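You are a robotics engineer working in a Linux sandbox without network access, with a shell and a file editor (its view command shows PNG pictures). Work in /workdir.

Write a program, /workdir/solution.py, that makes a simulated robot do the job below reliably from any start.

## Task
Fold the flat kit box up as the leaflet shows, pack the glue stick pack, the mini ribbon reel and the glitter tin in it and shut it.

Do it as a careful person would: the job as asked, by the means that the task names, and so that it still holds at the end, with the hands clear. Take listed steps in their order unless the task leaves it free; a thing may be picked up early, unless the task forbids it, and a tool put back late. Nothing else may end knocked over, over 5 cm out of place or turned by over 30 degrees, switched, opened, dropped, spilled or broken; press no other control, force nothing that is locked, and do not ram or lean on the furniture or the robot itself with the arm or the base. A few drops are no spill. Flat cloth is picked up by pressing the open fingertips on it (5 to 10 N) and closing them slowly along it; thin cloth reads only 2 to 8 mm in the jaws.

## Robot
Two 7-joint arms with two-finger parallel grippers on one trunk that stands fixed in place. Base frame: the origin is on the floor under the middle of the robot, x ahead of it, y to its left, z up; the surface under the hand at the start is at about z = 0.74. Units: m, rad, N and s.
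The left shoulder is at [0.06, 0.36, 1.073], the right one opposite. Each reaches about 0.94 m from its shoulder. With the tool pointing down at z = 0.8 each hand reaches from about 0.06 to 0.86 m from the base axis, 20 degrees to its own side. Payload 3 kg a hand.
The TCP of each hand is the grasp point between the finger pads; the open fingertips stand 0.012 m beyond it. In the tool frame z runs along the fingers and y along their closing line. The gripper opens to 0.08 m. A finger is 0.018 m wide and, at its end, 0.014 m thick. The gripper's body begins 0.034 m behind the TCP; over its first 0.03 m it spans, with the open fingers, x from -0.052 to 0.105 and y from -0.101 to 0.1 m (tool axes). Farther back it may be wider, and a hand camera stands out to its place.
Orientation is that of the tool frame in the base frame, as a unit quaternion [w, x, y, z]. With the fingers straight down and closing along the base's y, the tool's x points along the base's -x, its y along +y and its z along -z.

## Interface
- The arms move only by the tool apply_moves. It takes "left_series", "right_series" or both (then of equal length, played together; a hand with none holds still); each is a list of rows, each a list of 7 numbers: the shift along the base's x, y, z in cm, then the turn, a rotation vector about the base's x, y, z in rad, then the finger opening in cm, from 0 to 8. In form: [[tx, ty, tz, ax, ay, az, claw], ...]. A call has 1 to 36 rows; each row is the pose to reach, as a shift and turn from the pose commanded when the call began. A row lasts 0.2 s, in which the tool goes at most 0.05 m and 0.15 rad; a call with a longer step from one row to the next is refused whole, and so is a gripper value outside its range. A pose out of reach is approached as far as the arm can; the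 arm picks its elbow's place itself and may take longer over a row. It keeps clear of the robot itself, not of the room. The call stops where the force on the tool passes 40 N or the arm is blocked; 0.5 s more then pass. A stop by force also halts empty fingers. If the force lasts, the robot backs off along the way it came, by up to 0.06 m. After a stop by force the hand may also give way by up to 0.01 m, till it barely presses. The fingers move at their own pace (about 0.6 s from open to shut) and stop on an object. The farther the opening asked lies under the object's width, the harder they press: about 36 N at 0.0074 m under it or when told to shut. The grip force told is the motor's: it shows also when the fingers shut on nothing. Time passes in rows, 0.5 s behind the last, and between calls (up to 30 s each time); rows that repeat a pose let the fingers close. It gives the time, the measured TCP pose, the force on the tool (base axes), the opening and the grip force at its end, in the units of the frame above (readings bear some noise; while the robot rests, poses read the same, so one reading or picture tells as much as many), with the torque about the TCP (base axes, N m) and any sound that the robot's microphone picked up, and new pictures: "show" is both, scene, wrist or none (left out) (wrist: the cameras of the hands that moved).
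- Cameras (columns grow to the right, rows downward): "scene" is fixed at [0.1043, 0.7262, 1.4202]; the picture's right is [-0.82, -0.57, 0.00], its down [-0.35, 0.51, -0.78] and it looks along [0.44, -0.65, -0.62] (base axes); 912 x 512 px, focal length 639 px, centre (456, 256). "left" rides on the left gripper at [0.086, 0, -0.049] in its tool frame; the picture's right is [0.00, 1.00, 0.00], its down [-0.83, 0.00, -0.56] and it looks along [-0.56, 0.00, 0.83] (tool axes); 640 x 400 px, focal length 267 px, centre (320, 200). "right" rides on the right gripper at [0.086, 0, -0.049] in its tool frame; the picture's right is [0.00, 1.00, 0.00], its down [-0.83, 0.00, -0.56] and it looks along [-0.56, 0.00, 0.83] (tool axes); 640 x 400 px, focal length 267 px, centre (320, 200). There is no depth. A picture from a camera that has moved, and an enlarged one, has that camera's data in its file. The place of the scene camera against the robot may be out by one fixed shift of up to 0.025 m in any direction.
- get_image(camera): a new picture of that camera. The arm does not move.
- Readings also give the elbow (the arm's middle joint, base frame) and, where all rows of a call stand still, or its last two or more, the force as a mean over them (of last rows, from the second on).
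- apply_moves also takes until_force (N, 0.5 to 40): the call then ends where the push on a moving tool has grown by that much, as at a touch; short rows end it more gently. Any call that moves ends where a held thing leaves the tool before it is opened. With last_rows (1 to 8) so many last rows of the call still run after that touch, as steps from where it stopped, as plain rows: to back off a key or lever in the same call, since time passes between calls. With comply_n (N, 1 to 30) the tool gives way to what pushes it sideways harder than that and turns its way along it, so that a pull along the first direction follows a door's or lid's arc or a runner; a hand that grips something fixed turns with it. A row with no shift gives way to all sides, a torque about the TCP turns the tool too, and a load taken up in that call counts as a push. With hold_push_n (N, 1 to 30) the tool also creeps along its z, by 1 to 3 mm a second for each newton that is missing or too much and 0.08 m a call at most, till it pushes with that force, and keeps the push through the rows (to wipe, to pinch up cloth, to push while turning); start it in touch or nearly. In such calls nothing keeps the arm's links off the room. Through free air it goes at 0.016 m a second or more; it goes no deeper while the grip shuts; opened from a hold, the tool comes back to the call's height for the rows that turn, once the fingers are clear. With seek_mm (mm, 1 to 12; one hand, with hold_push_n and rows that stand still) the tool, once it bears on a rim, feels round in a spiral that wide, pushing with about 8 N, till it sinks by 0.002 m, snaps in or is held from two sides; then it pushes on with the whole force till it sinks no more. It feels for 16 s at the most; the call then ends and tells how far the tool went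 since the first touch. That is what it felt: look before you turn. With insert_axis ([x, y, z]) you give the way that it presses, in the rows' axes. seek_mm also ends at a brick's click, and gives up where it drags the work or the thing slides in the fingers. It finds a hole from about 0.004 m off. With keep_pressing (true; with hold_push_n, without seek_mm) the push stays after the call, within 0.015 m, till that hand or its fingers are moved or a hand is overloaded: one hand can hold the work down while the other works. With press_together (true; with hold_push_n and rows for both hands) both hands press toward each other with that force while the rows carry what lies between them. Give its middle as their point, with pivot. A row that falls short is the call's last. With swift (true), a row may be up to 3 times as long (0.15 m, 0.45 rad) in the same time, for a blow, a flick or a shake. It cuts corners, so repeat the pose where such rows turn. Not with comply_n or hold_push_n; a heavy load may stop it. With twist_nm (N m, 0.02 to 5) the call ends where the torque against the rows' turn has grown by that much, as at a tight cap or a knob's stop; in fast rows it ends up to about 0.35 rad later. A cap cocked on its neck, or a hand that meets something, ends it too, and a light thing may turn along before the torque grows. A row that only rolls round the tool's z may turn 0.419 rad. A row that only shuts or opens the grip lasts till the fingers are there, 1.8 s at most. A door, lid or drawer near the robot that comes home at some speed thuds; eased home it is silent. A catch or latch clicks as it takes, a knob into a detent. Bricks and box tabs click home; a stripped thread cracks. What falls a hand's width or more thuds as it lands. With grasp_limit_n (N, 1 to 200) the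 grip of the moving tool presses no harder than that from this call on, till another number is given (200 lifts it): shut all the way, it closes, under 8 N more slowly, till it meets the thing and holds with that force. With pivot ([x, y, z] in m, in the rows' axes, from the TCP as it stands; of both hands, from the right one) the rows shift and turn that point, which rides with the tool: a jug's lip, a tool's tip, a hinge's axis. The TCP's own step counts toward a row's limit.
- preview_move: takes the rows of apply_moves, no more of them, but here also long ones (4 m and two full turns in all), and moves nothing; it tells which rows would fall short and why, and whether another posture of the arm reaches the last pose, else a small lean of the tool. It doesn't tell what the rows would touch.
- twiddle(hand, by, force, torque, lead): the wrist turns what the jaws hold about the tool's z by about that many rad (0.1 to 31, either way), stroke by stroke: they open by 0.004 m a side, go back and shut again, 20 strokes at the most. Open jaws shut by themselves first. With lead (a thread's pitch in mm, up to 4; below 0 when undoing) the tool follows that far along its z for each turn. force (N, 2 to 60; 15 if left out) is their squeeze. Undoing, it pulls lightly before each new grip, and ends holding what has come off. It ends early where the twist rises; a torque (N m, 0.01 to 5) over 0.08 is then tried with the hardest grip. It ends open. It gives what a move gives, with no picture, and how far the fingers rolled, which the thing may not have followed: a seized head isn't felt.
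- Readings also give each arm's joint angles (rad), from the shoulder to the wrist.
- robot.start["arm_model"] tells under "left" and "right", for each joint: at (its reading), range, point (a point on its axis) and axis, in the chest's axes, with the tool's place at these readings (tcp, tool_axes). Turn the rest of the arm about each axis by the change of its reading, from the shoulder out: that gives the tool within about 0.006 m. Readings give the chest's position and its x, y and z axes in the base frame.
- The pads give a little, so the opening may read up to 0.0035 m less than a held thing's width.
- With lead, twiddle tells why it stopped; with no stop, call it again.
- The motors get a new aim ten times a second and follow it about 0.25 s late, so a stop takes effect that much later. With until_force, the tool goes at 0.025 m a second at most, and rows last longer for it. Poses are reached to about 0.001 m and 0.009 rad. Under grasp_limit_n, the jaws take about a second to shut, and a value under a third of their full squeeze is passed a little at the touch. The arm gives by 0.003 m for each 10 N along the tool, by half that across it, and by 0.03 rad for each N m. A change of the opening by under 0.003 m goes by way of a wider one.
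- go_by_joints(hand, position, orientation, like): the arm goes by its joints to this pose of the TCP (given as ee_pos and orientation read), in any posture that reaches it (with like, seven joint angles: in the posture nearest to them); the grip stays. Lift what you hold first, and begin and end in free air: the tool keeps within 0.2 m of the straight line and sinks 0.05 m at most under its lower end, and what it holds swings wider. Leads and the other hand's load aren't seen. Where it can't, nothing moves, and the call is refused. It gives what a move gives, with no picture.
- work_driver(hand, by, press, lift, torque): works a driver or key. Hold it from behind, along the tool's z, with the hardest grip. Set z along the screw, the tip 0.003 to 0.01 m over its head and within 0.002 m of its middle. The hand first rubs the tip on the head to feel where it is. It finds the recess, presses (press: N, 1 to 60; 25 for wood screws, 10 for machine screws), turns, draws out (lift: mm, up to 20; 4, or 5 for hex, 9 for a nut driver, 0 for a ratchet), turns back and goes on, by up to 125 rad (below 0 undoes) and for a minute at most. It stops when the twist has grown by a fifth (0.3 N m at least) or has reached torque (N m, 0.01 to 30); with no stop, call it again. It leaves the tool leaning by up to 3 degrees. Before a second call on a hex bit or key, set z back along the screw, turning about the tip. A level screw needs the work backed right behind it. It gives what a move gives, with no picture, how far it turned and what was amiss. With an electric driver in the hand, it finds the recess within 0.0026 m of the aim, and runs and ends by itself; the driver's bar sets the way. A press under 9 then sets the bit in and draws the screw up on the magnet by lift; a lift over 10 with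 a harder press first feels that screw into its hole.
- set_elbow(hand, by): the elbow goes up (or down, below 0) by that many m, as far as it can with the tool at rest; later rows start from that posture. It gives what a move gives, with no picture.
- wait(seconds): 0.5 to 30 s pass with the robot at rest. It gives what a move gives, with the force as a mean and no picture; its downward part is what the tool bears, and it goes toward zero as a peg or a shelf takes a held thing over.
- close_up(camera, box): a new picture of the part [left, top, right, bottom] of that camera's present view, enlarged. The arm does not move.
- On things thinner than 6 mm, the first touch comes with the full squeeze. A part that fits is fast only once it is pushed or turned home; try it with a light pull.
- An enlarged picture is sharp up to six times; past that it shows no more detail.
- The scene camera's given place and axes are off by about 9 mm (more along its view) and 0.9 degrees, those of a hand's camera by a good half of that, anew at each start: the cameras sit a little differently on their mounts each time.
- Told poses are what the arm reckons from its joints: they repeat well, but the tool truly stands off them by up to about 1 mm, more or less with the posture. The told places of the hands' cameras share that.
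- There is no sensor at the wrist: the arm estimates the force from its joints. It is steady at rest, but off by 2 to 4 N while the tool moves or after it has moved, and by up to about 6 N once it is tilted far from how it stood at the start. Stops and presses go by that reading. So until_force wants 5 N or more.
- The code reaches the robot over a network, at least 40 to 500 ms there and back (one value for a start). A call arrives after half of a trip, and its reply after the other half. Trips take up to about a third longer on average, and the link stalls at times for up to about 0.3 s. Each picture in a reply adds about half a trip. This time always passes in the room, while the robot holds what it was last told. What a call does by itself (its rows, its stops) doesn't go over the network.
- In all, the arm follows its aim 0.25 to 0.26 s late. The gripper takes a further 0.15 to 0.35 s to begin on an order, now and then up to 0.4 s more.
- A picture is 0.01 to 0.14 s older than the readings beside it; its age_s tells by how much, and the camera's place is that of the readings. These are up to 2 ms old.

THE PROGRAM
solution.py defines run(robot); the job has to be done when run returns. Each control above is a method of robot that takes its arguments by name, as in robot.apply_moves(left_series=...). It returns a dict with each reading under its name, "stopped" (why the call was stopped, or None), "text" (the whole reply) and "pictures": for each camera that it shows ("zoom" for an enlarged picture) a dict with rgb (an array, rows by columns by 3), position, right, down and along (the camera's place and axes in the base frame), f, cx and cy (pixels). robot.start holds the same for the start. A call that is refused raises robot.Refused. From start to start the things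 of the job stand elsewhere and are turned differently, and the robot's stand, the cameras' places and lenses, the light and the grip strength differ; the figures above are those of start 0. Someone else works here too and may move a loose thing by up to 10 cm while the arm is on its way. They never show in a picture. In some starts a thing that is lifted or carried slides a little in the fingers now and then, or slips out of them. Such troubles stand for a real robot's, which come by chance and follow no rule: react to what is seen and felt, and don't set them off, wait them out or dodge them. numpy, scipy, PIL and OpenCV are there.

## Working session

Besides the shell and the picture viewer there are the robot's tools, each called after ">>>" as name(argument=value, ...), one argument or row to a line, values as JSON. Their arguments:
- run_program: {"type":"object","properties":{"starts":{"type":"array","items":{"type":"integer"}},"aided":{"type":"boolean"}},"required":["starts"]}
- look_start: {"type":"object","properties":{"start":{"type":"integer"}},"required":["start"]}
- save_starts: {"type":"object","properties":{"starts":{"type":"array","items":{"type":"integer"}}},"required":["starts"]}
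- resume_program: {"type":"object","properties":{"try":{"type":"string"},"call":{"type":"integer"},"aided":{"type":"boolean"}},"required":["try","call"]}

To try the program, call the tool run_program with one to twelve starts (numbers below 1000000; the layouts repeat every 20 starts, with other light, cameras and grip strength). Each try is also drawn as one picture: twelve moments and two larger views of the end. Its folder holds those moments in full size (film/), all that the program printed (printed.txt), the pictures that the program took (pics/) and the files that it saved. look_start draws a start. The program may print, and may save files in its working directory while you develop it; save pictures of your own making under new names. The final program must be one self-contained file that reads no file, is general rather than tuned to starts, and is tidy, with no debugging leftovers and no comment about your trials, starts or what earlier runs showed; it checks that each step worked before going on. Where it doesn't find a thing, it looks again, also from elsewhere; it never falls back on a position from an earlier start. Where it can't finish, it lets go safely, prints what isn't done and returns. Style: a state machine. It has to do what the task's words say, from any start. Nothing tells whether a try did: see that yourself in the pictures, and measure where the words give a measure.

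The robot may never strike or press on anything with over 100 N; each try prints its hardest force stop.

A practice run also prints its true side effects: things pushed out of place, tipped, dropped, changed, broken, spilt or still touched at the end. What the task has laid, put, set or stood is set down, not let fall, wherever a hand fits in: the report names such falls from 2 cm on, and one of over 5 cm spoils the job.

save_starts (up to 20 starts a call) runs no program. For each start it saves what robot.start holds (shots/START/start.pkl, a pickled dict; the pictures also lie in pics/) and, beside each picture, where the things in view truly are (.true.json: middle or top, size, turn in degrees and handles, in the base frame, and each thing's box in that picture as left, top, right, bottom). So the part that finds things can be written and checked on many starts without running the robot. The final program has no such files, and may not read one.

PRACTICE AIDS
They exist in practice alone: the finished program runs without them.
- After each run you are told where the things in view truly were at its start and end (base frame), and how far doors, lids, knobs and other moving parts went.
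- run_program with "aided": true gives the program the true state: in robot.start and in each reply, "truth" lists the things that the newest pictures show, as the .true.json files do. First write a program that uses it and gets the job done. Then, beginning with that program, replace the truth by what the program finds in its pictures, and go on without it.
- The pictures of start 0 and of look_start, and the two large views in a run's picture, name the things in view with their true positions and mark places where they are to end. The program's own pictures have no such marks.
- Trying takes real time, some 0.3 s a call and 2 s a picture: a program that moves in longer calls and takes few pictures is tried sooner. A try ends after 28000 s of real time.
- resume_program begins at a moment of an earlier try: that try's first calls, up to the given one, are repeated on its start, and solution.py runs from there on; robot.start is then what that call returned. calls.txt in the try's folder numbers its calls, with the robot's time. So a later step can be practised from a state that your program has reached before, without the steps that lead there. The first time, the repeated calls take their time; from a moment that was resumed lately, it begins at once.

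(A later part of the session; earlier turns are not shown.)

View /tmp/sheet096_packed.png

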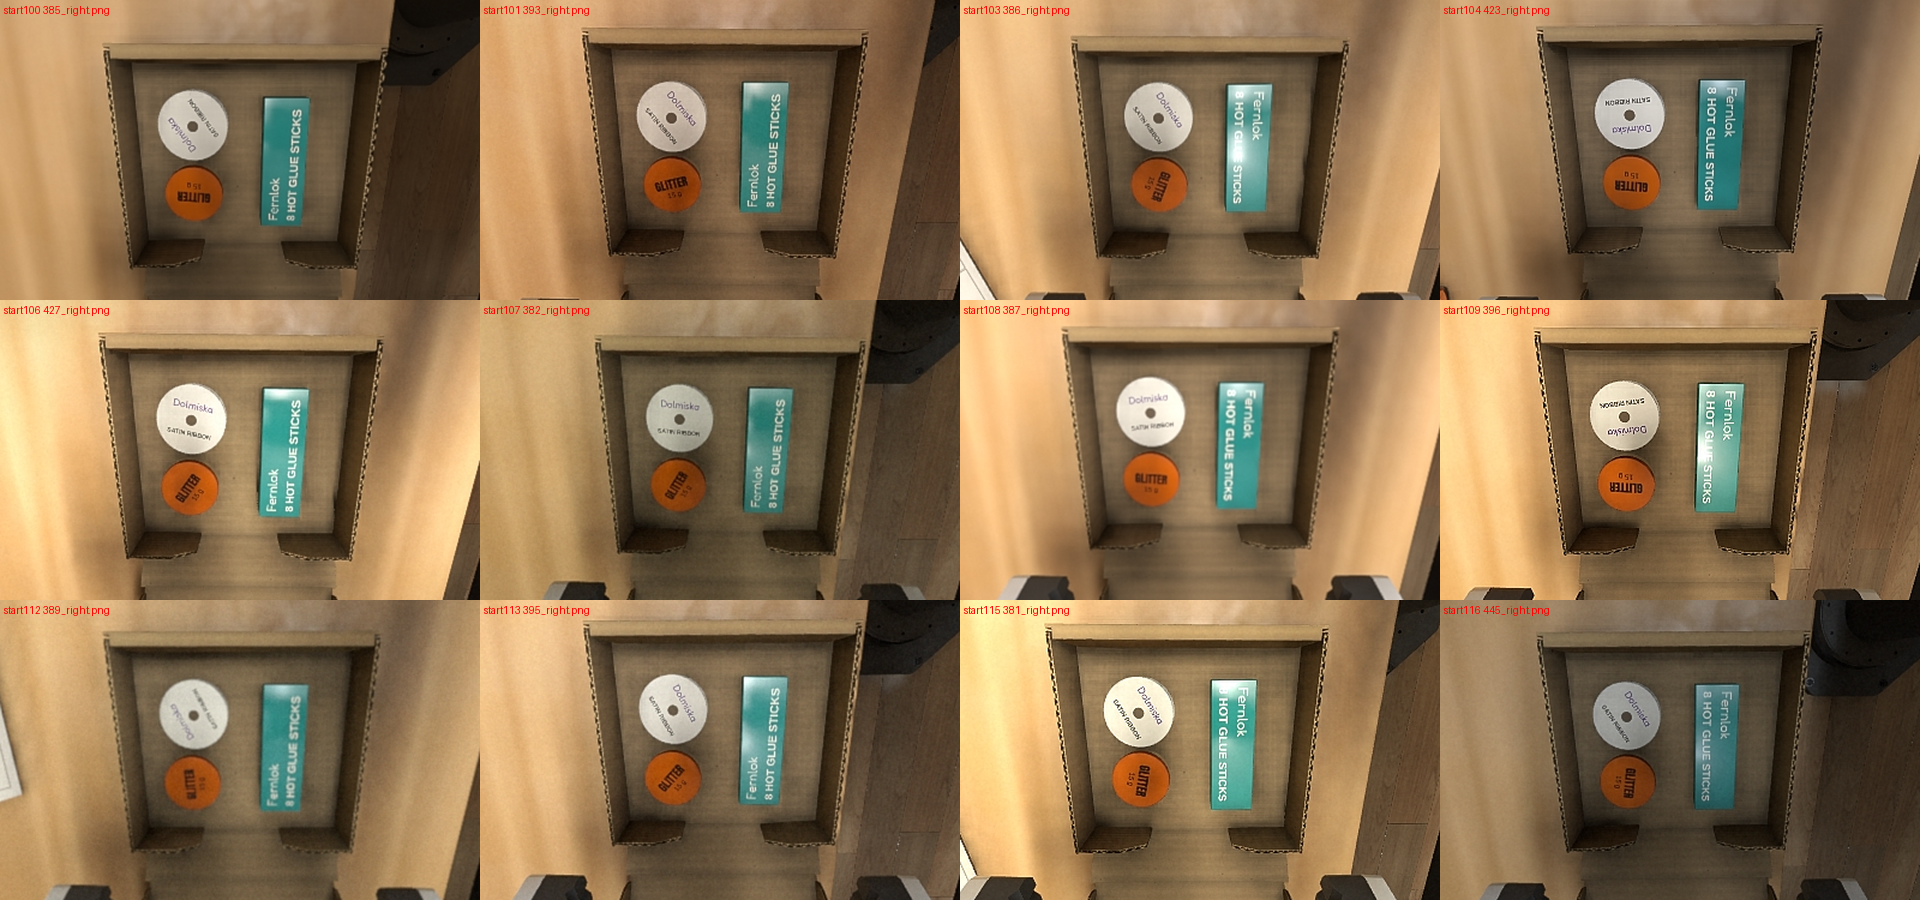

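View /tmp/sheet096_end.png

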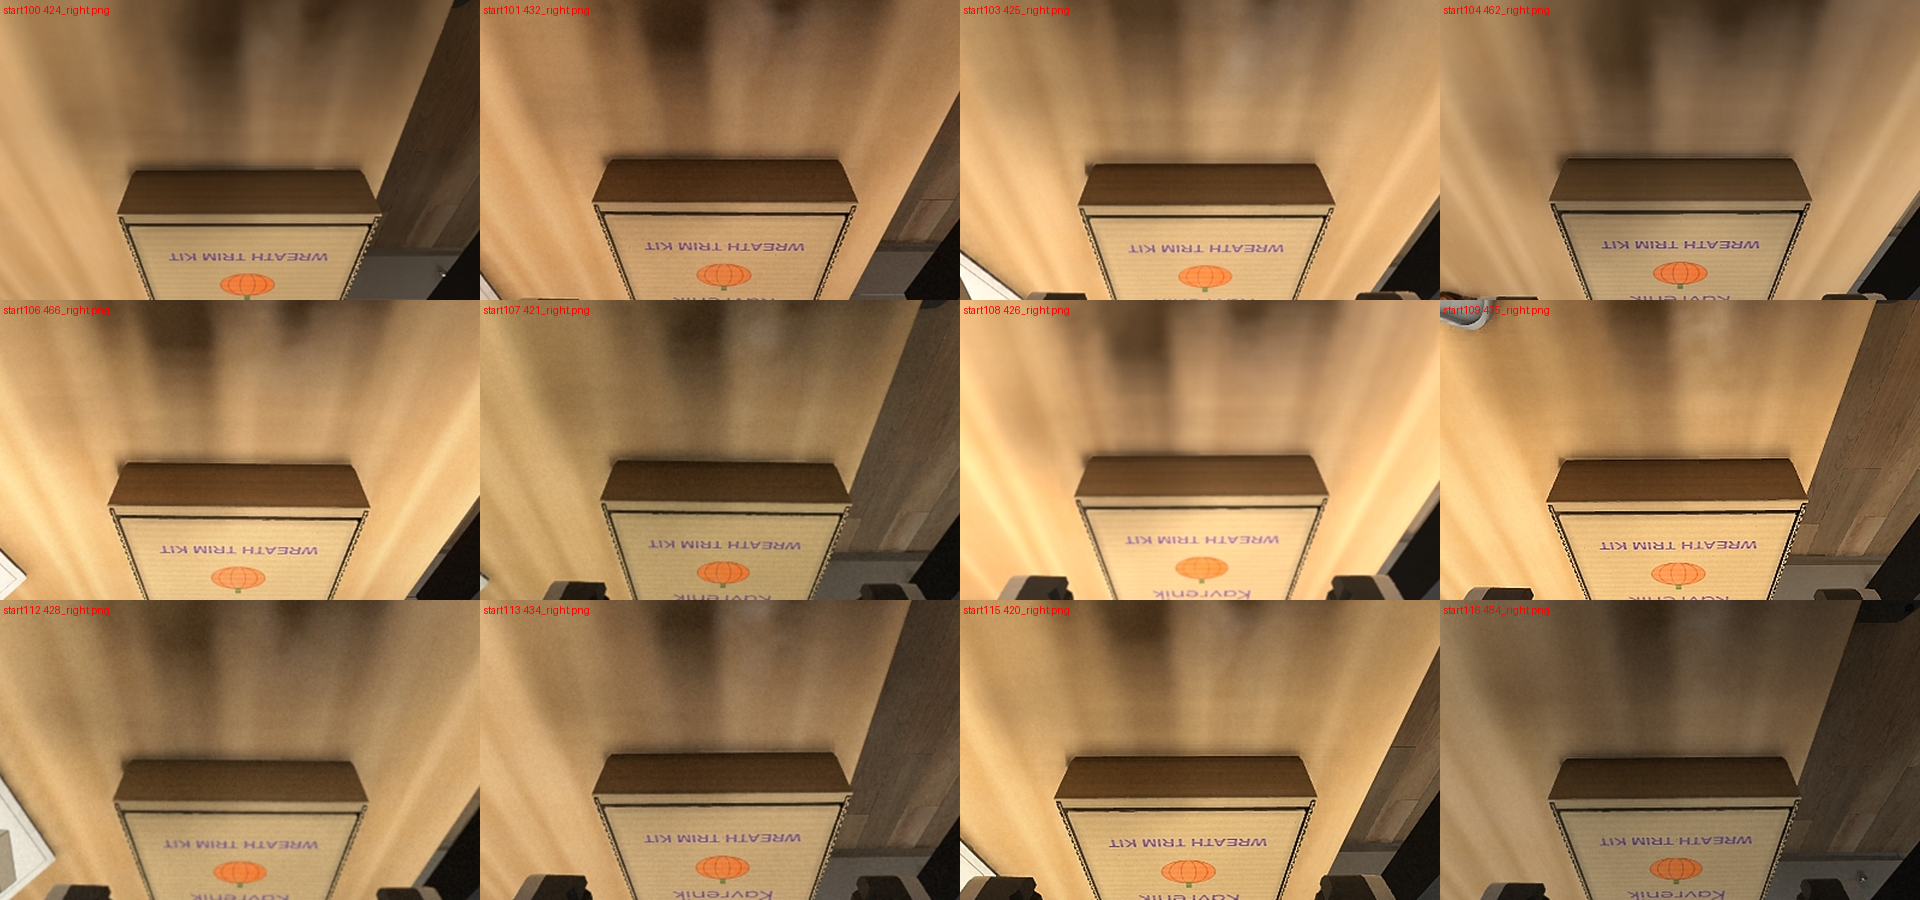

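>>> run_program(
  starts=[102,105,110,111,114,117,118,119],
  aided=false,
)

```text
start 102: the program ran to its end; ended at 768 s after 388 calls; force stops 0; side effects: none; picture: runs/097_start102/film.png
truly, at the start (base frame, m): flat kit box middle [0.544, 0.27, 0.741], turned 16.0 degrees; glue stick pack middle [0.5, -0.079, 0.752], turned -89.0 degrees; flat kit box inside top [0.543, 0.272, 0.743], turned 16.0 degrees; mini ribbon reel middle [0.651, -0.066, 0.753], turned -78.0 degrees; glitter tin middle [0.574, -0.107, 0.753], turned -103.0 degrees; order tray middle [0.575, -0.082, 0.746], turned -93.0 degrees; flat kit box left back ear middle [0.41, 0.339, 0.741], turned to 0.0 degrees (shut 90.0, open 0.0); flat kit box left side middle [0.439, 0.239, 0.741], turned to 0.0 degrees (shut 90.0, open 0.0); flat kit box back wall middle [0.514, 0.37, 0.741], turned to -0.0 degrees (shut 90.0, open 0.0); flat kit box left lid wing middle [0.39, 0.44, 0.741], turned to 0.0 degrees (shut 90.0, open 0.0); flat kit box lid middle [0.486, 0.465, 0.741], turned to 0.0 degrees (shut 90.0, open 0.0); flat kit box left front ear middle [0.47, 0.137, 0.741], turned to -0.0 degrees (shut 90.0, open 0.0); flat kit box front wall middle [0.573, 0.17, 0.741], turned to -0.0 degrees (shut 90.0, open 0.0); flat kit box right back ear middle [0.619, 0.4, 0.741], turned to 0.0 degrees (shut 90.0, open 0.0); flat kit box right side middle [0.648, 0.301, 0.741], turned to 0.0 degrees (shut 90.0, open 0.0); flat kit box wall top middle [0.581, 0.145, 0.741], turned to -0.0 degrees (shut 90.0, open 0.0)
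truly, at the end (base frame, m): flat kit box middle [0.444, 0.259, 0.741], turned 0.0 degrees; flat kit box inside top [0.444, 0.261, 0.743], turned 0.0 degrees; flat kit box wall top middle [0.444, 0.181, 0.787], turned to 88.9 degrees (shut 90.0, open 0.0); flat kit box front wall middle [0.444, 0.177, 0.764], turned to 89.4 degrees (shut 90.0, open 0.0); flat kit box lid flap middle [0.444, 0.188, 0.768], turned to 85.0 degrees (shut 90.0, open 0.0); flat kit box inner wall middle [0.444, 0.184, 0.764], turned to 91.7 degrees (shut 90.0, open 0.0); flat kit box left front ear middle [0.386, 0.181, 0.764], turned to 89.6 degrees (shut 90.0, open 0.0); flat kit box right front ear middle [0.502, 0.18, 0.764], turned to 89.6 degrees (shut 90.0, open 0.0); flat kit box lid middle [0.444, 0.266, 0.786], turned to 93.0 degrees (shut 90.0, open 0.0); flat kit box left lid wing middle [0.362, 0.264, 0.769], turned to 88.7 degrees (shut 90.0, open 0.0); flat kit box right lid wing middle [0.527, 0.263, 0.769], turned to 88.6 degrees (shut 90.0, open 0.0); flat kit box left side middle [0.357, 0.259, 0.764], turned to 89.2 degrees (shut 90.0, open 0.0); flat kit box right side middle [0.531, 0.259, 0.764], turned to 89.2 degrees (shut 90.0, open 0.0); flat kit box back wall middle [0.444, 0.342, 0.764], turned to 87.2 degrees (shut 90.0, open 0.0); flat kit box left back ear middle [0.383, 0.338, 0.764], turned to 89.4 degrees (shut 90.0, open 0.0); flat kit box right back ear middle [0.506, 0.337, 0.764], turned to 89.4 degrees (shut 90.0, open 0.0)
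truly, parts that move: flat kit box left back ear turns from 90 (shut) to 0 (open) degrees: 0 at the start, -21.6 to 167.2 on the way, 89.4 at the end; flat kit box left side turns from 90 (shut) to 0 (open) degrees: 0 at the start, 0 to 144.8 on the way, 89.2 at the end; flat kit box back wall turns from 90 (shut) to 0 (open) degrees: -0 at the start, -1.6 to 90.6 on the way, 87.2 at the end; flat kit box left lid wing turns from 90 (shut) to 0 (open) degrees: 0 at the start, 0 to 172 on the way, 88.7 at the end; flat kit box lid turns from 90 (shut) to 0 (open) degrees: 0 at the start, -0.9 to 93 on the way, 93 at the end; flat kit box left front ear turns from 90 (shut) to 0 (open) degrees: -0 at the start, -21.6 to 166 on the way, 89.6 at the end; flat kit box front wall turns from 90 (shut) to 0 (open) degrees: -0 at the start, -0.2 to 91.5 on the way, 89.4 at the end; flat kit box right back ear turns from 90 (shut) to 0 (open) degrees: 0 at the start, -16.9 to 166.6 on the way, 89.4 at the end
The box is folded, packed and shut.

start 105: the program ran to its end; ended at 813 s after 412 calls; force stops 0; side effects: none; picture: runs/097_start105/film.png
truly, at the start (base frame, m): flat kit box middle [0.431, 0.222, 0.741], turned 6.0 degrees; glue stick pack middle [0.388, -0.273, 0.752], turned -26.0 degrees; flat kit box inside top [0.431, 0.224, 0.743], turned 6.0 degrees; mini ribbon reel middle [0.445, -0.133, 0.753], turned -15.0 degrees; glitter tin middle [0.447, -0.22, 0.753], turned -40.0 degrees; box leaflet middle [0.738, 0.194, 0.873], turned -100.0 degrees; flat kit box right side middle [0.539, 0.234, 0.741], turned to 0.0 degrees (shut 90.0, open 0.0); flat kit box right back ear middle [0.529, 0.337, 0.741], turned to 0.0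 degrees (shut 90.0, open 0.0); flat kit box right front ear middle [0.55, 0.127, 0.741], turned to -0.0 degrees (shut 90.0, open 0.0); flat kit box right lid wing middle [0.509, 0.438, 0.741], turned to 0.0 degrees (shut 90.0, open 0.0); flat kit box back wall middle [0.42, 0.326, 0.741], turned to -0.0 degrees (shut 90.0, open 0.0); flat kit box front wall middle [0.441, 0.119, 0.741], turned to -0.0 degrees (shut 90.0, open 0.0); purple t-shirt middle [0.782, -0.255, 0.776], its own corners (two of the hem, then the upper outer ends) [[0.783, -0.175, 0.742], [0.793, -0.247, 0.742], [0.69, -0.302, 0.741], [0.865, -0.2, 0.741]], the middle of its top edge [0.769, -0.337, 0.745], 19% lying open; flat kit box lid middle [0.41, 0.425, 0.741], turned to 0.0 degrees (shut 90.0, open 0.0); flat kit box wall top middle [0.444, 0.093, 0.741], turned to -0.0 degrees (shut 90.0, open 0.0); flat kit box inner wall middle [0.446, 0.068, 0.741], turned to -0.0 degrees (shut 90.0, open 0.0)
truly, at the end (base frame, m): flat kit box middle [0.446, 0.254, 0.741], turned 0.0 degrees; flat kit box inside top [0.446, 0.256, 0.743], turned 0.0 degrees; flat kit box wall top middle [0.446, 0.176, 0.787], turned to 87.3 degrees (shut 90.0, open 0.0); flat kit box front wall middle [0.446, 0.172, 0.764], turned to 89.4 degrees (shut 90.0, open 0.0); flat kit box lid flap middle [0.446, 0.183, 0.768], turned to 85.2 degrees (shut 90.0, open 0.0); flat kit box inner wall middle [0.446, 0.179, 0.765], turned to 93.2 degrees (shut 90.0, open 0.0); flat kit box right front ear middle [0.505, 0.175, 0.764], turned to 89.6 degrees (shut 90.0, open 0.0); flat kit box left front ear middle [0.388, 0.176, 0.764], turned to 89.6 degrees (shut 90.0, open 0.0); flat kit box lid middle [0.447, 0.261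, 0.786], turned to 92.9 degrees (shut 90.0, open 0.0); flat kit box right lid wing middle [0.529, 0.258, 0.769], turned to 88.9 degrees (shut 90.0, open 0.0); flat kit box left lid wing middle [0.364, 0.259, 0.769], turned to 88.1 degrees (shut 90.0, open 0.0); flat kit box right side middle [0.533, 0.254, 0.764], turned to 89.1 degrees (shut 90.0, open 0.0); flat kit box left side middle [0.36, 0.254, 0.764], turned to 89.1 degrees (shut 90.0, open 0.0); flat kit box back wall middle [0.447, 0.337, 0.764], turned to 87.2 degrees (shut 90.0, open 0.0); flat kit box right back ear middle [0.508, 0.332, 0.764], turned to 89.4 degrees (shut 90.0, open 0.0); flat kit box left back ear middle [0.385, 0.333, 0.764], turned to 89.4 degrees (shut 90.0, open 0.0)
truly, parts that move: flat kit box right side turns from 90 (shut) to 0 (open) degrees: 0 at the start, 0 to 143.3 on the way, 89.1 at the end; flat kit box right back ear turns from 90 (shut) to 0 (open) degrees: 0 at the start, -17.9 to 165.3 on the way, 89.4 at the end; flat kit box right front ear turns from 90 (shut) to 0 (open) degrees: -0 at the start, -17.9 to 165.3 on the way, 89.6 at the end; flat kit box right lid wing turns from 90 (shut) to 0 (open) degrees: 0 at the start, 0 to 172 on the way, 88.9 at the end; flat kit box back wall turns from 90 (shut) to 0 (open) degrees: -0 at the start, -1.6 to 90.6 on the way, 87.2 at the end; flat kit box front wall turns from 90 (shut) to 0 (open) degrees: -0 at the start, -0.1 to 90.7 on the way, 89.4 at the end; flat kit box lid turns from 90 (shut) to 0 (open) degrees: 0 at the start, -1.5 to 92.9 on the way, 92.9 at the end; flat kit box wall top turns from 90 (shut) to 0 (open) degrees: -0 at the start, -0 to 87.8 on the way, 87.3 at the end
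The box is folded, packed and shut.

start 110: the program ran to its end; ended at 774 s after 407 calls; force stops 0; side effects: none; picture: runs/097_start110/film.png
truly, at the start (base frame, m): flat kit box middle [0.451, 0.236, 0.741], turned 16.0 degrees; glue stick pack middle [0.589, -0.079, 0.752], turned 83.0 degrees; flat kit box inside top [0.451, 0.238, 0.743], turned 16.0 degrees; mini ribbon reel middle [0.438, -0.071, 0.753], turned 94.0 degrees; glitter tin middle [0.52, -0.041, 0.753], turned 69.0 degrees; flat kit box right side middle [0.556, 0.267, 0.741], turned to 0.0 degrees (shut 90.0, open 0.0); flat kit box right back ear middle [0.527, 0.366, 0.741], turned to 0.0 degrees (shut 90.0, open 0.0); flat kit box back wall middle [0.422, 0.337, 0.741], turned to -0.0 degrees (shut 90.0, open 0.0); flat kit box front wall middle [0.48, 0.136, 0.741], turned to -0.0 degrees (shut 90.0, open 0.0); flat kit box right front ear middle [0.586, 0.164, 0.741], turned to -0.0 degrees (shut 90.0, open 0.0); flat kit box wall top middle [0.487, 0.111, 0.741], turned to -0.0 degrees (shut 90.0, open 0.0); flat kit box left side middle [0.346, 0.206, 0.741], turned to 0.0 degrees (shut 90.0, open 0.0); order tray middle [0.516, -0.065, 0.746], turned 79.0 degrees; flat kit box inner wall middle [0.495, 0.087, 0.741], turned to -0.0 degrees (shut 90.0, open 0.0); flat kit box left back ear middle [0.318, 0.306, 0.741], turned to 0.0 degrees (shut 90.0, open 0.0); box leaflet middle [0.786, 0.278, 0.873], turned -89.0 degrees
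truly, at the end (base frame, m): flat kit box middle [0.449, 0.258, 0.741], turned 0.0 degrees; flat kit box inside top [0.449, 0.26, 0.743], turned 0.0 degrees; flat kit box wall top middle [0.448, 0.179, 0.787], turned to 89.3 degrees (shut 90.0, open 0.0); flat kit box front wall middle [0.448, 0.176, 0.764], turned to 89.4 degrees (shut 90.0, open 0.0); flat kit box lid flap middle [0.448, 0.187, 0.768], turned to 85.2 degrees (shut 90.0, open 0.0); flat kit box inner wall middle [0.448, 0.183, 0.764], turned to 91.3 degrees (shut 90.0, open 0.0); flat kit box left front ear middle [0.39, 0.18, 0.764], turned to 89.6 degrees (shut 90.0, open 0.0); flat kit box right front ear middle [0.506, 0.179, 0.764], turned to 89.6 degrees (shut 90.0, open 0.0); flat kit box lid middle [0.449, 0.265, 0.786], turned to 92.9 degrees (shut 90.0, open 0.0); flat kit box left lid wing middle [0.366, 0.263, 0.769], turned to 89.0 degrees (shut 90.0, open 0.0); flat kit box right lid wing middle [0.531, 0.261, 0.769], turned to 89.0 degrees (shut 90.0, open 0.0); flat kit box left side middle [0.362, 0.259, 0.764], turned to 89.2 degrees (shut 90.0, open 0.0); flat kit box right side middle [0.535, 0.257, 0.764], turned to 89.2 degrees (shut 90.0, open 0.0); order tray middle [0.516, -0.065, 0.746], turned 79.0 degrees; flat kit box back wall middle [0.449, 0.341, 0.764], turned to 87.2 degrees (shut 90.0, open 0.0); flat kit box left back ear middle [0.388, 0.337, 0.764], turned to 89.3 degrees (shut 90.0, open 0.0)
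truly, parts that move: flat kit box right side turns from 90 (shut) to 0 (open) degrees: 0 at the start, 0 to 143.3 on the way, 89.2 at the end; flat kit box right back ear turns from 90 (shut) to 0 (open) degrees: 0 at the start, -18.5 to 165.6 on the way, 89.4 at the end; flat kit box back wall turns from 90 (shut) to 0 (open) degrees: -0 at the start, -1.6 to 90.6 on the way, 87.2 at the end; flat kit box front wall turns from 90 (shut) to 0 (open) degrees: -0 at the start, -0 to 91.6 on the way, 89.4 at the end; flat kit box right front ear turns from 90 (shut) to 0 (open) degrees: -0 at the start, -18.6 to 166 on the way, 89.6 at the end; flat kit box wall top turns from 90 (shut) to 0 (open) degrees: -0 at the start, -0 to 94.9 on the way, 89.3 at the end; flat kit box left side turns from 90 (shut) to 0 (open) degrees: 0 at the start, 0 to 145.7 on the way, 89.2 at the end; flat kit box inner wall turns from 90 (shut) to 0 (open) degrees: -0 at the start, -0 to 109 on the way, 91.3 at the end
The box is folded, packed and shut.

start 111: the program ran to its end; ended at 780 s after 407 calls; force stops 1, the hardest at 40 N; side effects: none; picture: runs/097_start111/film.png
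truly, at the start (base frame, m): flat kit box middle [0.486, 0.047, 0.741], turned 24.0 degrees; glue stick pack middle [0.5, -0.204, 0.752], turned 175.0 degrees; flat kit box inside top [0.485, 0.049, 0.743], turned 24.0 degrees; mini ribbon reel middle [0.495, -0.355, 0.753], turned -174.0 degrees; glitter tin middle [0.463, -0.274, 0.753], turned 161.0 degrees; order tray middle [0.488, -0.278, 0.746], turned 171.0 degrees; flat kit box left side middle [0.386, 0.002, 0.741], turned to 0.0 degrees (shut 90.0, open 0.0); flat kit box left back ear middle [0.344, 0.097, 0.741], turned to 0.0 degrees (shut 90.0, open 0.0); flat kit box back wall middle [0.443, 0.142, 0.741], turned to -0.0 degrees (shut 90.0, open 0.0); flat kit box left front ear middle [0.431, -0.095, 0.741], turned to -0.0 degrees (shut 90.0, open 0.0); flat kit box front wall middle [0.529, -0.048, 0.741], turned to -0.0 degrees (shut 90.0, open 0.0); flat kit box wall top middle [0.54, -0.071, 0.741], turned to -0.0 degrees (shut 90.0, open 0.0); flat kit box left lid wing middle [0.311, 0.194, 0.741], turned to 0.0 degrees (shut 90.0, open 0.0); flat kit box right side middle [0.585, 0.092, 0.741], turned to 0.0 degrees (shut 90.0, open 0.0); flat kit box lid middle [0.402, 0.233, 0.741], turned to 0.0 degrees (shut 90.0, open 0.0); flat kit box right back ear middle [0.543, 0.187, 0.741], turned to 0.0 degrees (shut 90.0, open 0.0)
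truly, at the end (base frame, m): flat kit box middle [0.447, 0.255, 0.741], turned 0.0 degrees; flat kit box inside top [0.447, 0.256, 0.743], turned 0.0 degrees; flat kit box wall top middle [0.446, 0.176, 0.787], turned to 87.1 degrees (shut 90.0, open 0.0); flat kit box front wall middle [0.446, 0.173, 0.764], turned to 89.4 degrees (shut 90.0, open 0.0); flat kit box lid flap middle [0.446, 0.184, 0.768], turned to 85.2 degrees (shut 90.0, open 0.0); flat kit box inner wall middle [0.446, 0.179, 0.765], turned to 93.4 degrees (shut 90.0, open 0.0); flat kit box right front ear middle [0.505, 0.176, 0.764], turned to 89.6 degrees (shut 90.0, open 0.0); flat kit box left front ear middle [0.388, 0.176, 0.764], turned to 89.6 degrees (shut 90.0, open 0.0); flat kit box lid middle [0.447, 0.262, 0.786], turned to 92.8 degrees (shut 90.0, open 0.0); flat kit box right lid wing middle [0.529, 0.259, 0.769], turned to 88.9 degrees (shut 90.0, open 0.0); flat kit box left lid wing middle [0.364, 0.259, 0.769], turned to 88.3 degrees (shut 90.0, open 0.0); flat kit box right side middle [0.533, 0.254, 0.764], turned to 89.1 degrees (shut 90.0, open 0.0); flat kit box left side middle [0.36, 0.255, 0.764], turned to 89.1 degrees (shut 90.0, open 0.0); flat kit box back wall middle [0.447, 0.337, 0.764], turned to 87.2 degrees (shut 90.0, open 0.0); flat kit box right back ear middle [0.508, 0.333, 0.764], turned to 89.5 degrees (shut 90.0, open 0.0); flat kit box left back ear middle [0.385, 0.333, 0.764], turned to 89.4 degrees (shut 90.0, open 0.0)
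truly, parts that move: flat kit box left side turns from 90 (shut) to 0 (open) degrees: 0 at the start, 0 to 146 on the way, 89.1 at the end; flat kit box left back ear turns from 90 (shut) to 0 (open) degrees: 0 at the start, -24.8 to 168.3 on the way, 89.4 at the end; flat kit box back wall turns from 90 (shut) to 0 (open) degrees: -0 at the start, -1.7 to 90.6 on the way, 87.2 at the end; flat kit box left front ear turns from 90 (shut) to 0 (open) degrees: -0 at the start, -24.8 to 161.5 on the way, 89.6 at the end; flat kit box front wall turns from 90 (shut) to 0 (open) degrees: -0 at the start, -0.1 to 90.7 on the way, 89.4 at the end; flat kit box wall top turns from 90 (shut) to 0 (open) degrees: -0 at the start, -0 to 87.1 on the way, 87.1 at the end; flat kit box left lid wing turns from 90 (shut) to 0 (open) degrees: 0 at the start, 0 to 171.7 on the way, 88.3 at the end; flat kit box right side turns from 90 (shut) to 0 (open) degrees: 0 at the start, 0 to 142.7 on the way, 89.1 at the end
The box is folded, packed and shut.

start 114: the program ran to its end; ended at 786 s after 383 calls; force stops 0; side effects: none; picture: runs/097_start114/film.png
truly, at the start (base frame, m): flat kit box middle [0.627, 0.156, 0.741], turned 0.0 degrees; glue stick pack middle [0.674, -0.179, 0.752], turned 70.0 degrees; flat kit box inside top [0.627, 0.158, 0.743], turned 0.0 degrees; mini ribbon reel middle [0.529, -0.135, 0.753], turned 81.0 degrees; glitter tin middle [0.616, -0.125, 0.753], turned 56.0 degrees; order tray middle [0.605, -0.148, 0.746], turned 66.0 degrees; flat kit box left side middle [0.517, 0.155, 0.741], turned to 0.0 degrees (shut 90.0, open 0.0); flat kit box back wall middle [0.626, 0.26, 0.741], turned to -0.0 degrees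 (shut 90.0, open 0.0); flat kit box front wall middle [0.627, 0.052, 0.741], turned to -0.0 degrees (shut 90.0, open 0.0); flat kit box left back ear middle [0.517, 0.259, 0.741], turned to 0.0 degrees (shut 90.0, open 0.0); flat kit box left front ear middle [0.518, 0.049, 0.741], turned to -0.0 degrees (shut 90.0, open 0.0); flat kit box wall top middle [0.627, 0.026, 0.741], turned to -0.0 degrees (shut 90.0, open 0.0); flat kit box right side middle [0.736, 0.157, 0.741], turned to 0.0 degrees (shut 90.0, open 0.0); flat kit box inner wall middle [0.627, 0.0, 0.741], turned to -0.0 degrees (shut 90.0, open 0.0); flat kit box right back ear middle [0.735, 0.26, 0.741], turned to 0.0 degrees (shut 90.0, open 0.0); flat kit box right front ear middle [0.736, 0.05, 0.741], turned to -0.0 degrees (shut 90.0, open 0.0)
truly, at the end (base frame, m): flat kit box middle [0.498, 0.204, 0.741], turned 0.0 degrees; flat kit box inside top [0.498, 0.205, 0.743], turned 0.0 degrees; flat kit box wall top middle [0.498, 0.125, 0.787], turned to 88.0 degrees (shut 90.0, open 0.0); flat kit box front wall middle [0.498, 0.122, 0.764], turned to 89.4 degrees (shut 90.0, open 0.0); flat kit box lid flap middle [0.498, 0.133, 0.768], turned to 85.2 degrees (shut 90.0, open 0.0); flat kit box inner wall middle [0.498, 0.128, 0.765], turned to 92.5 degrees (shut 90.0, open 0.0); flat kit box right front ear middle [0.556, 0.125, 0.764], turned to 89.6 degrees (shut 90.0, open 0.0); flat kit box left front ear middle [0.44, 0.125, 0.764], turned to 89.6 degrees (shut 90.0, open 0.0); flat kit box lid middle [0.498, 0.211, 0.786], turned to 92.8 degrees (shut 90.0, open 0.0); flat kit box right lid wing middle [0.58, 0.208, 0.769], turned to 89.1 degrees (shut 90.0, open 0.0); flat kit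 box left lid wing middle [0.415, 0.208, 0.769], turned to 88.4 degrees (shut 90.0, open 0.0); flat kit box right side middle [0.585, 0.203, 0.764], turned to 89.2 degrees (shut 90.0, open 0.0); flat kit box left side middle [0.411, 0.204, 0.764], turned to 89.2 degrees (shut 90.0, open 0.0); flat kit box back wall middle [0.498, 0.286, 0.764], turned to 87.2 degrees (shut 90.0, open 0.0); flat kit box right back ear middle [0.56, 0.282, 0.764], turned to 89.5 degrees (shut 90.0, open 0.0); flat kit box left back ear middle [0.437, 0.282, 0.764], turned to 89.5 degrees (shut 90.0, open 0.0)
truly, parts that move: flat kit box left side turns from 90 (shut) to 0 (open) degrees: 0 at the start, 0 to 145.6 on the way, 89.2 at the end; flat kit box back wall turns from 90 (shut) to 0 (open) degrees: -0 at the start, -1.6 to 90.6 on the way, 87.2 at the end; flat kit box front wall turns from 90 (shut) to 0 (open) degrees: -0 at the start, -0 to 90.7 on the way, 89.4 at the end; flat kit box left back ear turns from 90 (shut) to 0 (open) degrees: 0 at the start, -23.6 to 165.7 on the way, 89.5 at the end; flat kit box left front ear turns from 90 (shut) to 0 (open) degrees: -0 at the start, -23.6 to 165.6 on the way, 89.6 at the end; flat kit box wall top turns from 90 (shut) to 0 (open) degrees: -0 at the start, -0 to 88 on the way, 88 at the end; flat kit box right side turns from 90 (shut) to 0 (open) degrees: 0 at the start, 0 to 142.1 on the way, 89.2 at the end; flat kit box inner wall turns from 90 (shut) to 0 (open) degrees: -0 at the start, -0 to 114.4 on the way, 92.5 at the end
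The box is folded, packed and shut.

start 117: the program ran to its end; ended at 778 s after 429 calls; force stops 1, the hardest at 40 N; side effects: none; picture: runs/097_start117/film.png
truly, at the start (base frame, m): flat kit box middle [0.489, 0.244, 0.741], turned 15.0 degrees; glue stick pack middle [0.585, -0.14, 0.752], turned 93.0 degrees; flat kit box inside top [0.489, 0.246, 0.743], turned 15.0 degrees; mini ribbon reel middle [0.435, -0.158, 0.753], turned 104.0 degrees; glitter tin middle [0.51, -0.114, 0.753], turned 79.0 degrees; flat kit box front wall middle [0.517, 0.143, 0.741], turned to -0.0 degrees (shut 90.0, open 0.0); flat kit box left side middle [0.384, 0.215, 0.741], turned to 0.0 degrees (shut 90.0, open 0.0); flat kit box wall top middle [0.523, 0.118, 0.741], turned to -0.0 degrees (shut 90.0, open 0.0); flat kit box left front ear middle [0.412, 0.112, 0.741], turned to -0.0 degrees (shut 90.0, open 0.0); flat kit box inner wall middle [0.53, 0.094, 0.741], turned to -0.0 degrees (shut 90.0, open 0.0); flat kit box back wall middle [0.462, 0.345, 0.741], turned to -0.0 degrees (shut 90.0, open 0.0); flat kit box right side middle [0.595, 0.273, 0.741], turned to 0.0 degrees (shut 90.0, open 0.0); flat kit box right front ear middle [0.623, 0.169, 0.741], turned to -0.0 degrees (shut 90.0, open 0.0); flat kit box left back ear middle [0.357, 0.316, 0.741], turned to 0.0 degrees (shut 90.0, open 0.0); flat kit box right back ear middle [0.567, 0.373, 0.741], turned to 0.0 degrees (shut 90.0, open 0.0); order tray middle [0.51, -0.139, 0.746], turned 89.0 degrees
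truly, at the end (base frame, m): flat kit box middle [0.452, 0.25, 0.741], turned 0.0 degrees; flat kit box inside top [0.452, 0.252, 0.743], turned 0.0 degrees; flat kit box wall top middle [0.451, 0.172, 0.787], turned to 88.0 degrees (shut 90.0, open 0.0); flat kit box front wall middle [0.451, 0.168, 0.764], turned to 89.4 degrees (shut 90.0, open 0.0); flat kit box lid flap middle [0.451, 0.179, 0.768], turned to 85.1 degrees (shut 90.0, open 0.0); flat kit box inner wall middle [0.451, 0.175, 0.765], turned to 92.6 degrees (shut 90.0, open 0.0); flat kit box left front ear middle [0.393, 0.172, 0.764], turned to 89.6 degrees (shut 90.0, open 0.0); flat kit box right front ear middle [0.509, 0.171, 0.764], turned to 89.6 degrees (shut 90.0, open 0.0); flat kit box lid middle [0.452, 0.257, 0.786], turned to 92.8 degrees (shut 90.0, open 0.0); flat kit box left lid wing middle [0.369, 0.255, 0.769], turned to 87.5 degrees (shut 90.0, open 0.0); flat kit box right lid wing middle [0.534, 0.254, 0.769], turned to 88.3 degrees (shut 90.0, open 0.0); flat kit box left side middle [0.365, 0.251, 0.764], turned to 89.1 degrees (shut 90.0, open 0.0); flat kit box right side middle [0.539, 0.249, 0.764], turned to 89.1 degrees (shut 90.0, open 0.0); flat kit box back wall middle [0.452, 0.333, 0.764], turned to 87.2 degrees (shut 90.0, open 0.0); flat kit box left back ear middle [0.391, 0.329, 0.764], turned to 89.4 degrees (shut 90.0, open 0.0); flat kit box right back ear middle [0.514, 0.328, 0.764], turned to 89.4 degrees (shut 90.0, open 0.0)
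truly, parts that move: flat kit box front wall turns from 90 (shut) to 0 (open) degrees: -0 at the start, -0 to 90.7 on the way, 89.4 at the end; flat kit box left side turns from 90 (shut) to 0 (open) degrees: 0 at the start, 0 to 145 on the way, 89.1 at the end; flat kit box wall top turns from 90 (shut) to 0 (open) degrees: -0 at the start, -0 to 88 on the way, 88 at the end; flat kit box left front ear turns from 90 (shut) to 0 (open) degrees: -0 at the start, -22.3 to 166.3 on the way, 89.6 at the end; flat kit box inner wall turns from 90 (shut) to 0 (open) degrees: -0 at the start, -0 to 119.7 on the way, 92.6 at the end; flat kit box back wall turns from 90 (shut) to 0 (open) degrees: -0 at the start, -1.6 to 90.6 on the way, 87.2 at the end; flat kit box right side turns from 90 (shut) to 0 (open) degrees: 0 at the start, 0 to 142.7 on the way, 89.1 at the end; flat kit box right front ear turns from 90 (shut) to 0 (open) degrees: -0 at the start, -16.7 to 168.1 on the way, 89.6 at the end
The box is folded, packed and shut.

start 118: the program ran to its end; ended at 734 s after 388 calls; force stops 0; side effects: none; picture: runs/097_start118/film.png
truly, at the start (base frame, m): flat kit box middle [0.531, 0.182, 0.741], turned 21.0 degrees; glue stick pack middle [0.385, -0.117, 0.752], turned -98.0 degrees; flat kit box inside top [0.53, 0.184, 0.743], turned 21.0 degrees; mini ribbon reel middle [0.535, -0.129, 0.753], turned -87.0 degrees; glitter tin middle [0.452, -0.157, 0.753], turned -112.0 degrees; flat kit box right back ear middle [0.596, 0.317, 0.741], turned to 0.0 degrees (shut 90.0, open 0.0); flat kit box back wall middle [0.494, 0.28, 0.741], turned to -0.0 degrees (shut 90.0, open 0.0); order tray middle [0.458, -0.133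, 0.746], turned -102.0 degrees; flat kit box right side middle [0.633, 0.22, 0.741], turned to 0.0 degrees (shut 90.0, open 0.0); flat kit box right lid wing middle [0.551, 0.41, 0.741], turned to 0.0 degrees (shut 90.0, open 0.0); flat kit box lid middle [0.459, 0.372, 0.741], turned to 0.0 degrees (shut 90.0, open 0.0); flat kit box left back ear middle [0.392, 0.24, 0.741], turned to 0.0 degrees (shut 90.0, open 0.0); flat kit box left lid wing middle [0.365, 0.34, 0.741], turned to 0.0 degrees (shut 90.0, open 0.0); flat kit box left side middle [0.429, 0.143, 0.741], turned to 0.0 degrees (shut 90.0, open 0.0); flat kit box lid flap middle [0.426, 0.461, 0.741], turned to 0.0 degrees (shut 90.0, open 0.0); flat kit box front wall middle [0.568, 0.084, 0.741], turned to -0.0 degrees (shut 90.0, open 0.0)
truly, at the end (base frame, m): flat kit box middle [0.445, 0.258, 0.741], turned 0.0 degrees; flat kit box inside top [0.445, 0.259, 0.743], turned 0.0 degrees; flat kit box wall top middle [0.445, 0.179, 0.787], turned to 89.3 degrees (shut 90.0, open 0.0); flat kit box front wall middle [0.445, 0.176, 0.764], turned to 89.4 degrees (shut 90.0, open 0.0); flat kit box lid flap middle [0.445, 0.187, 0.769], turned to 85.2 degrees (shut 90.0, open 0.0); flat kit box inner wall middle [0.445, 0.182, 0.764], turned to 91.2 degrees (shut 90.0, open 0.0); flat kit box right front ear middle [0.503, 0.179, 0.764], turned to 89.6 degrees (shut 90.0, open 0.0); flat kit box left front ear middle [0.387, 0.179, 0.764], turned to 89.6 degrees (shut 90.0, open 0.0); flat kit box lid middle [0.445, 0.265, 0.787], turned to 92.8 degrees (shut 90.0, open 0.0); flat kit box right lid wing middle [0.527, 0.262, 0.769], turned to 88.9 degrees (shut 90.0, open 0.0); flat kit box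 left lid wing middle [0.363, 0.262, 0.769], turned to 88.4 degrees (shut 90.0, open 0.0); flat kit box right side middle [0.532, 0.257, 0.764], turned to 89.2 degrees (shut 90.0, open 0.0); flat kit box left side middle [0.358, 0.258, 0.764], turned to 89.2 degrees (shut 90.0, open 0.0); flat kit box back wall middle [0.445, 0.34, 0.764], turned to 87.1 degrees (shut 90.0, open 0.0); flat kit box right back ear middle [0.507, 0.336, 0.764], turned to 89.3 degrees (shut 90.0, open 0.0); flat kit box left back ear middle [0.384, 0.336, 0.764], turned to 89.3 degrees (shut 90.0, open 0.0)
truly, parts that move: flat kit box right back ear turns from 90 (shut) to 0 (open) degrees: 0 at the start, -17.1 to 167.4 on the way, 89.3 at the end; flat kit box back wall turns from 90 (shut) to 0 (open) degrees: -0 at the start, -1.6 to 90.6 on the way, 87.1 at the end; flat kit box right side turns from 90 (shut) to 0 (open) degrees: 0 at the start, 0 to 142.9 on the way, 89.2 at the end; flat kit box right lid wing turns from 90 (shut) to 0 (open) degrees: 0 at the start, 0 to 172 on the way, 88.9 at the end; flat kit box lid turns from 90 (shut) to 0 (open) degrees: 0 at the start, -1.3 to 92.9 on the way, 92.8 at the end; flat kit box left back ear turns from 90 (shut) to 0 (open) degrees: 0 at the start, -23.8 to 166 on the way, 89.3 at the end; flat kit box left lid wing turns from 90 (shut) to 0 (open) degrees: 0 at the start, 0 to 172 on the way, 88.4 at the end; flat kit box left side turns from 90 (shut) to 0 (open) degrees: 0 at the start, 0 to 145.6 on the way, 89.2 at the end
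The box is folded, packed and shut.

start 119: the program ran to its end; ended at 762 s after 396 calls; force stops 0; side effects: none; picture: runs/097_start119/film.png
truly, at the start (base frame, m): flat kit box middle [0.423, 0.216, 0.741], turned -9.0 degrees; glue stick pack middle [0.457, -0.189, 0.752], turned 43.0 degrees; flat kit box inside top [0.424, 0.218, 0.743], turned -9.0 degrees; mini ribbon reel middle [0.346, -0.086, 0.753], turned 54.0 degrees; glitter tin middle [0.428, -0.115, 0.753], turned 29.0 degrees; box leaflet middle [0.734, 0.27, 0.873], turned -91.0 degrees; flat kit box right back ear middle [0.547, 0.302, 0.741], turned to 0.0 degrees (shut 90.0, open 0.0); flat kit box right side middle [0.531, 0.2, 0.741], turned to 0.0 degrees (shut 90.0, open 0.0); flat kit box right lid wing middle [0.553, 0.405, 0.741], turned to 0.0 degrees (shut 90.0, open 0.0); flat kit box back wall middle [0.439, 0.319, 0.741], turned to -0.0 degrees (shut 90.0, open 0.0); flat kit box right front ear middle [0.514, 0.094, 0.741], turned to -0.0 degrees (shut 90.0, open 0.0); flat kit box lid middle [0.455, 0.417, 0.741], turned to 0.0 degrees (shut 90.0, open 0.0); order tray middle [0.409, -0.131, 0.746], turned 39.0 degrees; flat kit box front wall middle [0.407, 0.113, 0.741], turned to -0.0 degrees (shut 90.0, open 0.0); flat kit box wall top middle [0.403, 0.088, 0.741], turned to -0.0 degrees (shut 90.0, open 0.0); flat kit box left back ear middle [0.332, 0.336, 0.741], turned to 0.0 degrees (shut 90.0, open 0.0)
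truly, at the end (base frame, m): flat kit box middle [0.446, 0.257, 0.741], turned 0.0 degrees; flat kit box inside top [0.446, 0.259, 0.743], turned 0.0 degrees; flat kit box wall top middle [0.445, 0.178, 0.787], turned to 89.0 degrees (shut 90.0, open 0.0); flat kit box front wall middle [0.445, 0.175, 0.764], turned to 89.4 degrees (shut 90.0, open 0.0); flat kit box lid flap middle [0.445, 0.186, 0.768], turned to 85.1 degrees (shut 90.0, open 0.0); flat kit box inner wall middle [0.445, 0.182, 0.764], turned to 91.5 degrees (shut 90.0, open 0.0); flat kit box left front ear middle [0.387, 0.179, 0.764], turned to 89.6 degrees (shut 90.0, open 0.0); flat kit box right front ear middle [0.503, 0.178, 0.764], turned to 89.6 degrees (shut 90.0, open 0.0); flat kit box lid middle [0.446, 0.264, 0.786], turned to 92.9 degrees (shut 90.0, open 0.0); flat kit box left lid wing middle [0.363, 0.262, 0.769], turned to 88.3 degrees (shut 90.0, open 0.0); flat kit box right lid wing middle [0.528, 0.26, 0.769], turned to 89.0 degrees (shut 90.0, open 0.0); flat kit box left side middle [0.359, 0.257, 0.764], turned to 89.2 degrees (shut 90.0, open 0.0); flat kit box right side middle [0.532, 0.256, 0.764], turned to 89.2 degrees (shut 90.0, open 0.0); flat kit box back wall middle [0.446, 0.34, 0.764], turned to 87.2 degrees (shut 90.0, open 0.0); flat kit box left back ear middle [0.385, 0.336, 0.764], turned to 89.4 degrees (shut 90.0, open 0.0); flat kit box right back ear middle [0.507, 0.335, 0.764], turned to 89.3 degrees (shut 90.0, open 0.0)
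truly, parts that move: flat kit box right back ear turns from 90 (shut) to 0 (open) degrees: 0 at the start, -17.5 to 166.6 on the way, 89.3 at the end; flat kit box right side turns from 90 (shut) to 0 (open) degrees: 0 at the start, 0 to 143.1 on the way, 89.2 at the end; flat kit box right lid wing turns from 90 (shut) to 0 (open) degrees: 0 at the start, 0 to 172 on the way, 89 at the end; flat kit box back wall turns from 90 (shut) to 0 (open) degrees: -0 at the start, -1.6 to 90.6 on the way, 87.2 at the end; flat kit box right front ear turns from 90 (shut) to 0 (open) degrees: -0 at the start, -17.5 to 167.6 on the way, 89.6 at the end; flat kit box lid turns from 90 (shut) to 0 (open) degrees: 0 at the start, -1.3 to 93 on the way, 92.9 at the end; flat kit box front wall turns from 90 (shut) to 0 (open) degrees: -0 at the start, -0.2 to 90.7 on the way, 89.4 at the end; flat kit box wall top turns from 90 (shut) to 0 (open) degrees: -0 at the start, -0 to 89 on the way, 89 at the end
The box is folded, packed and shut.
```

```bash
cd /workdir && python3 - <<'E'
import glob
from PIL import Image, ImageDraw
ds=sorted(glob.glob('runs/097_start*'))
S=Image.new('RGB',(4*440,4*275))
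for k,idx in enumerate((-3,-1)):
    for i,d in enumerate(ds):
        p=sorted(glob.glob(d+'/pics/*_right.png'))[idx]
        im=Image.open(p).convert('RGB').crop((120,50+k*110,520,300+k*110) if k==0 else (120,150,520,400)).resize((440,275),Image.LANCZOS)
        ImageDraw.Draw(im).text((4,4),d.split('_')[-1]+' '+p.split('/')[-1],fill=(255,0,0))
        S.paste(im,((i%4)*440,(i//4+2*k)*275))
S.save('/tmp/sheet097.png')
E
for d in runs/097_start*; do echo == $d; cat $d/printed.txt; grep -n -i -E "stop|block|slip|left the|thud|refus" $d/calls.txt | grep -v -i "until" | cut -c1-200 | head -8; done; head -5 runs/097_start111/calls.txt | cut -c1-200; cmp solution.py /tmp/final_a.py && echo same
```

```text
== runs/097_start102
The box is folded, packed and shut.
== runs/097_start105
The box is folded, packed and shut.
== runs/097_start110
The box is folded, packed and shut.
== runs/097_start111
The box is folded, packed and shut.
== runs/097_start114
The box is folded, packed and shut.
== runs/097_start117
The box is folded, packed and shut.
== runs/097_start118
The box is folded, packed and shut.
== runs/097_start119
The box is folded, packed and shut.
1 1.7 s go_by_joints
2 3.5 s go_by_joints
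3 3.6 s get_image
4 9.3 s go_by_joints
5 9.4 s get_image
same
```

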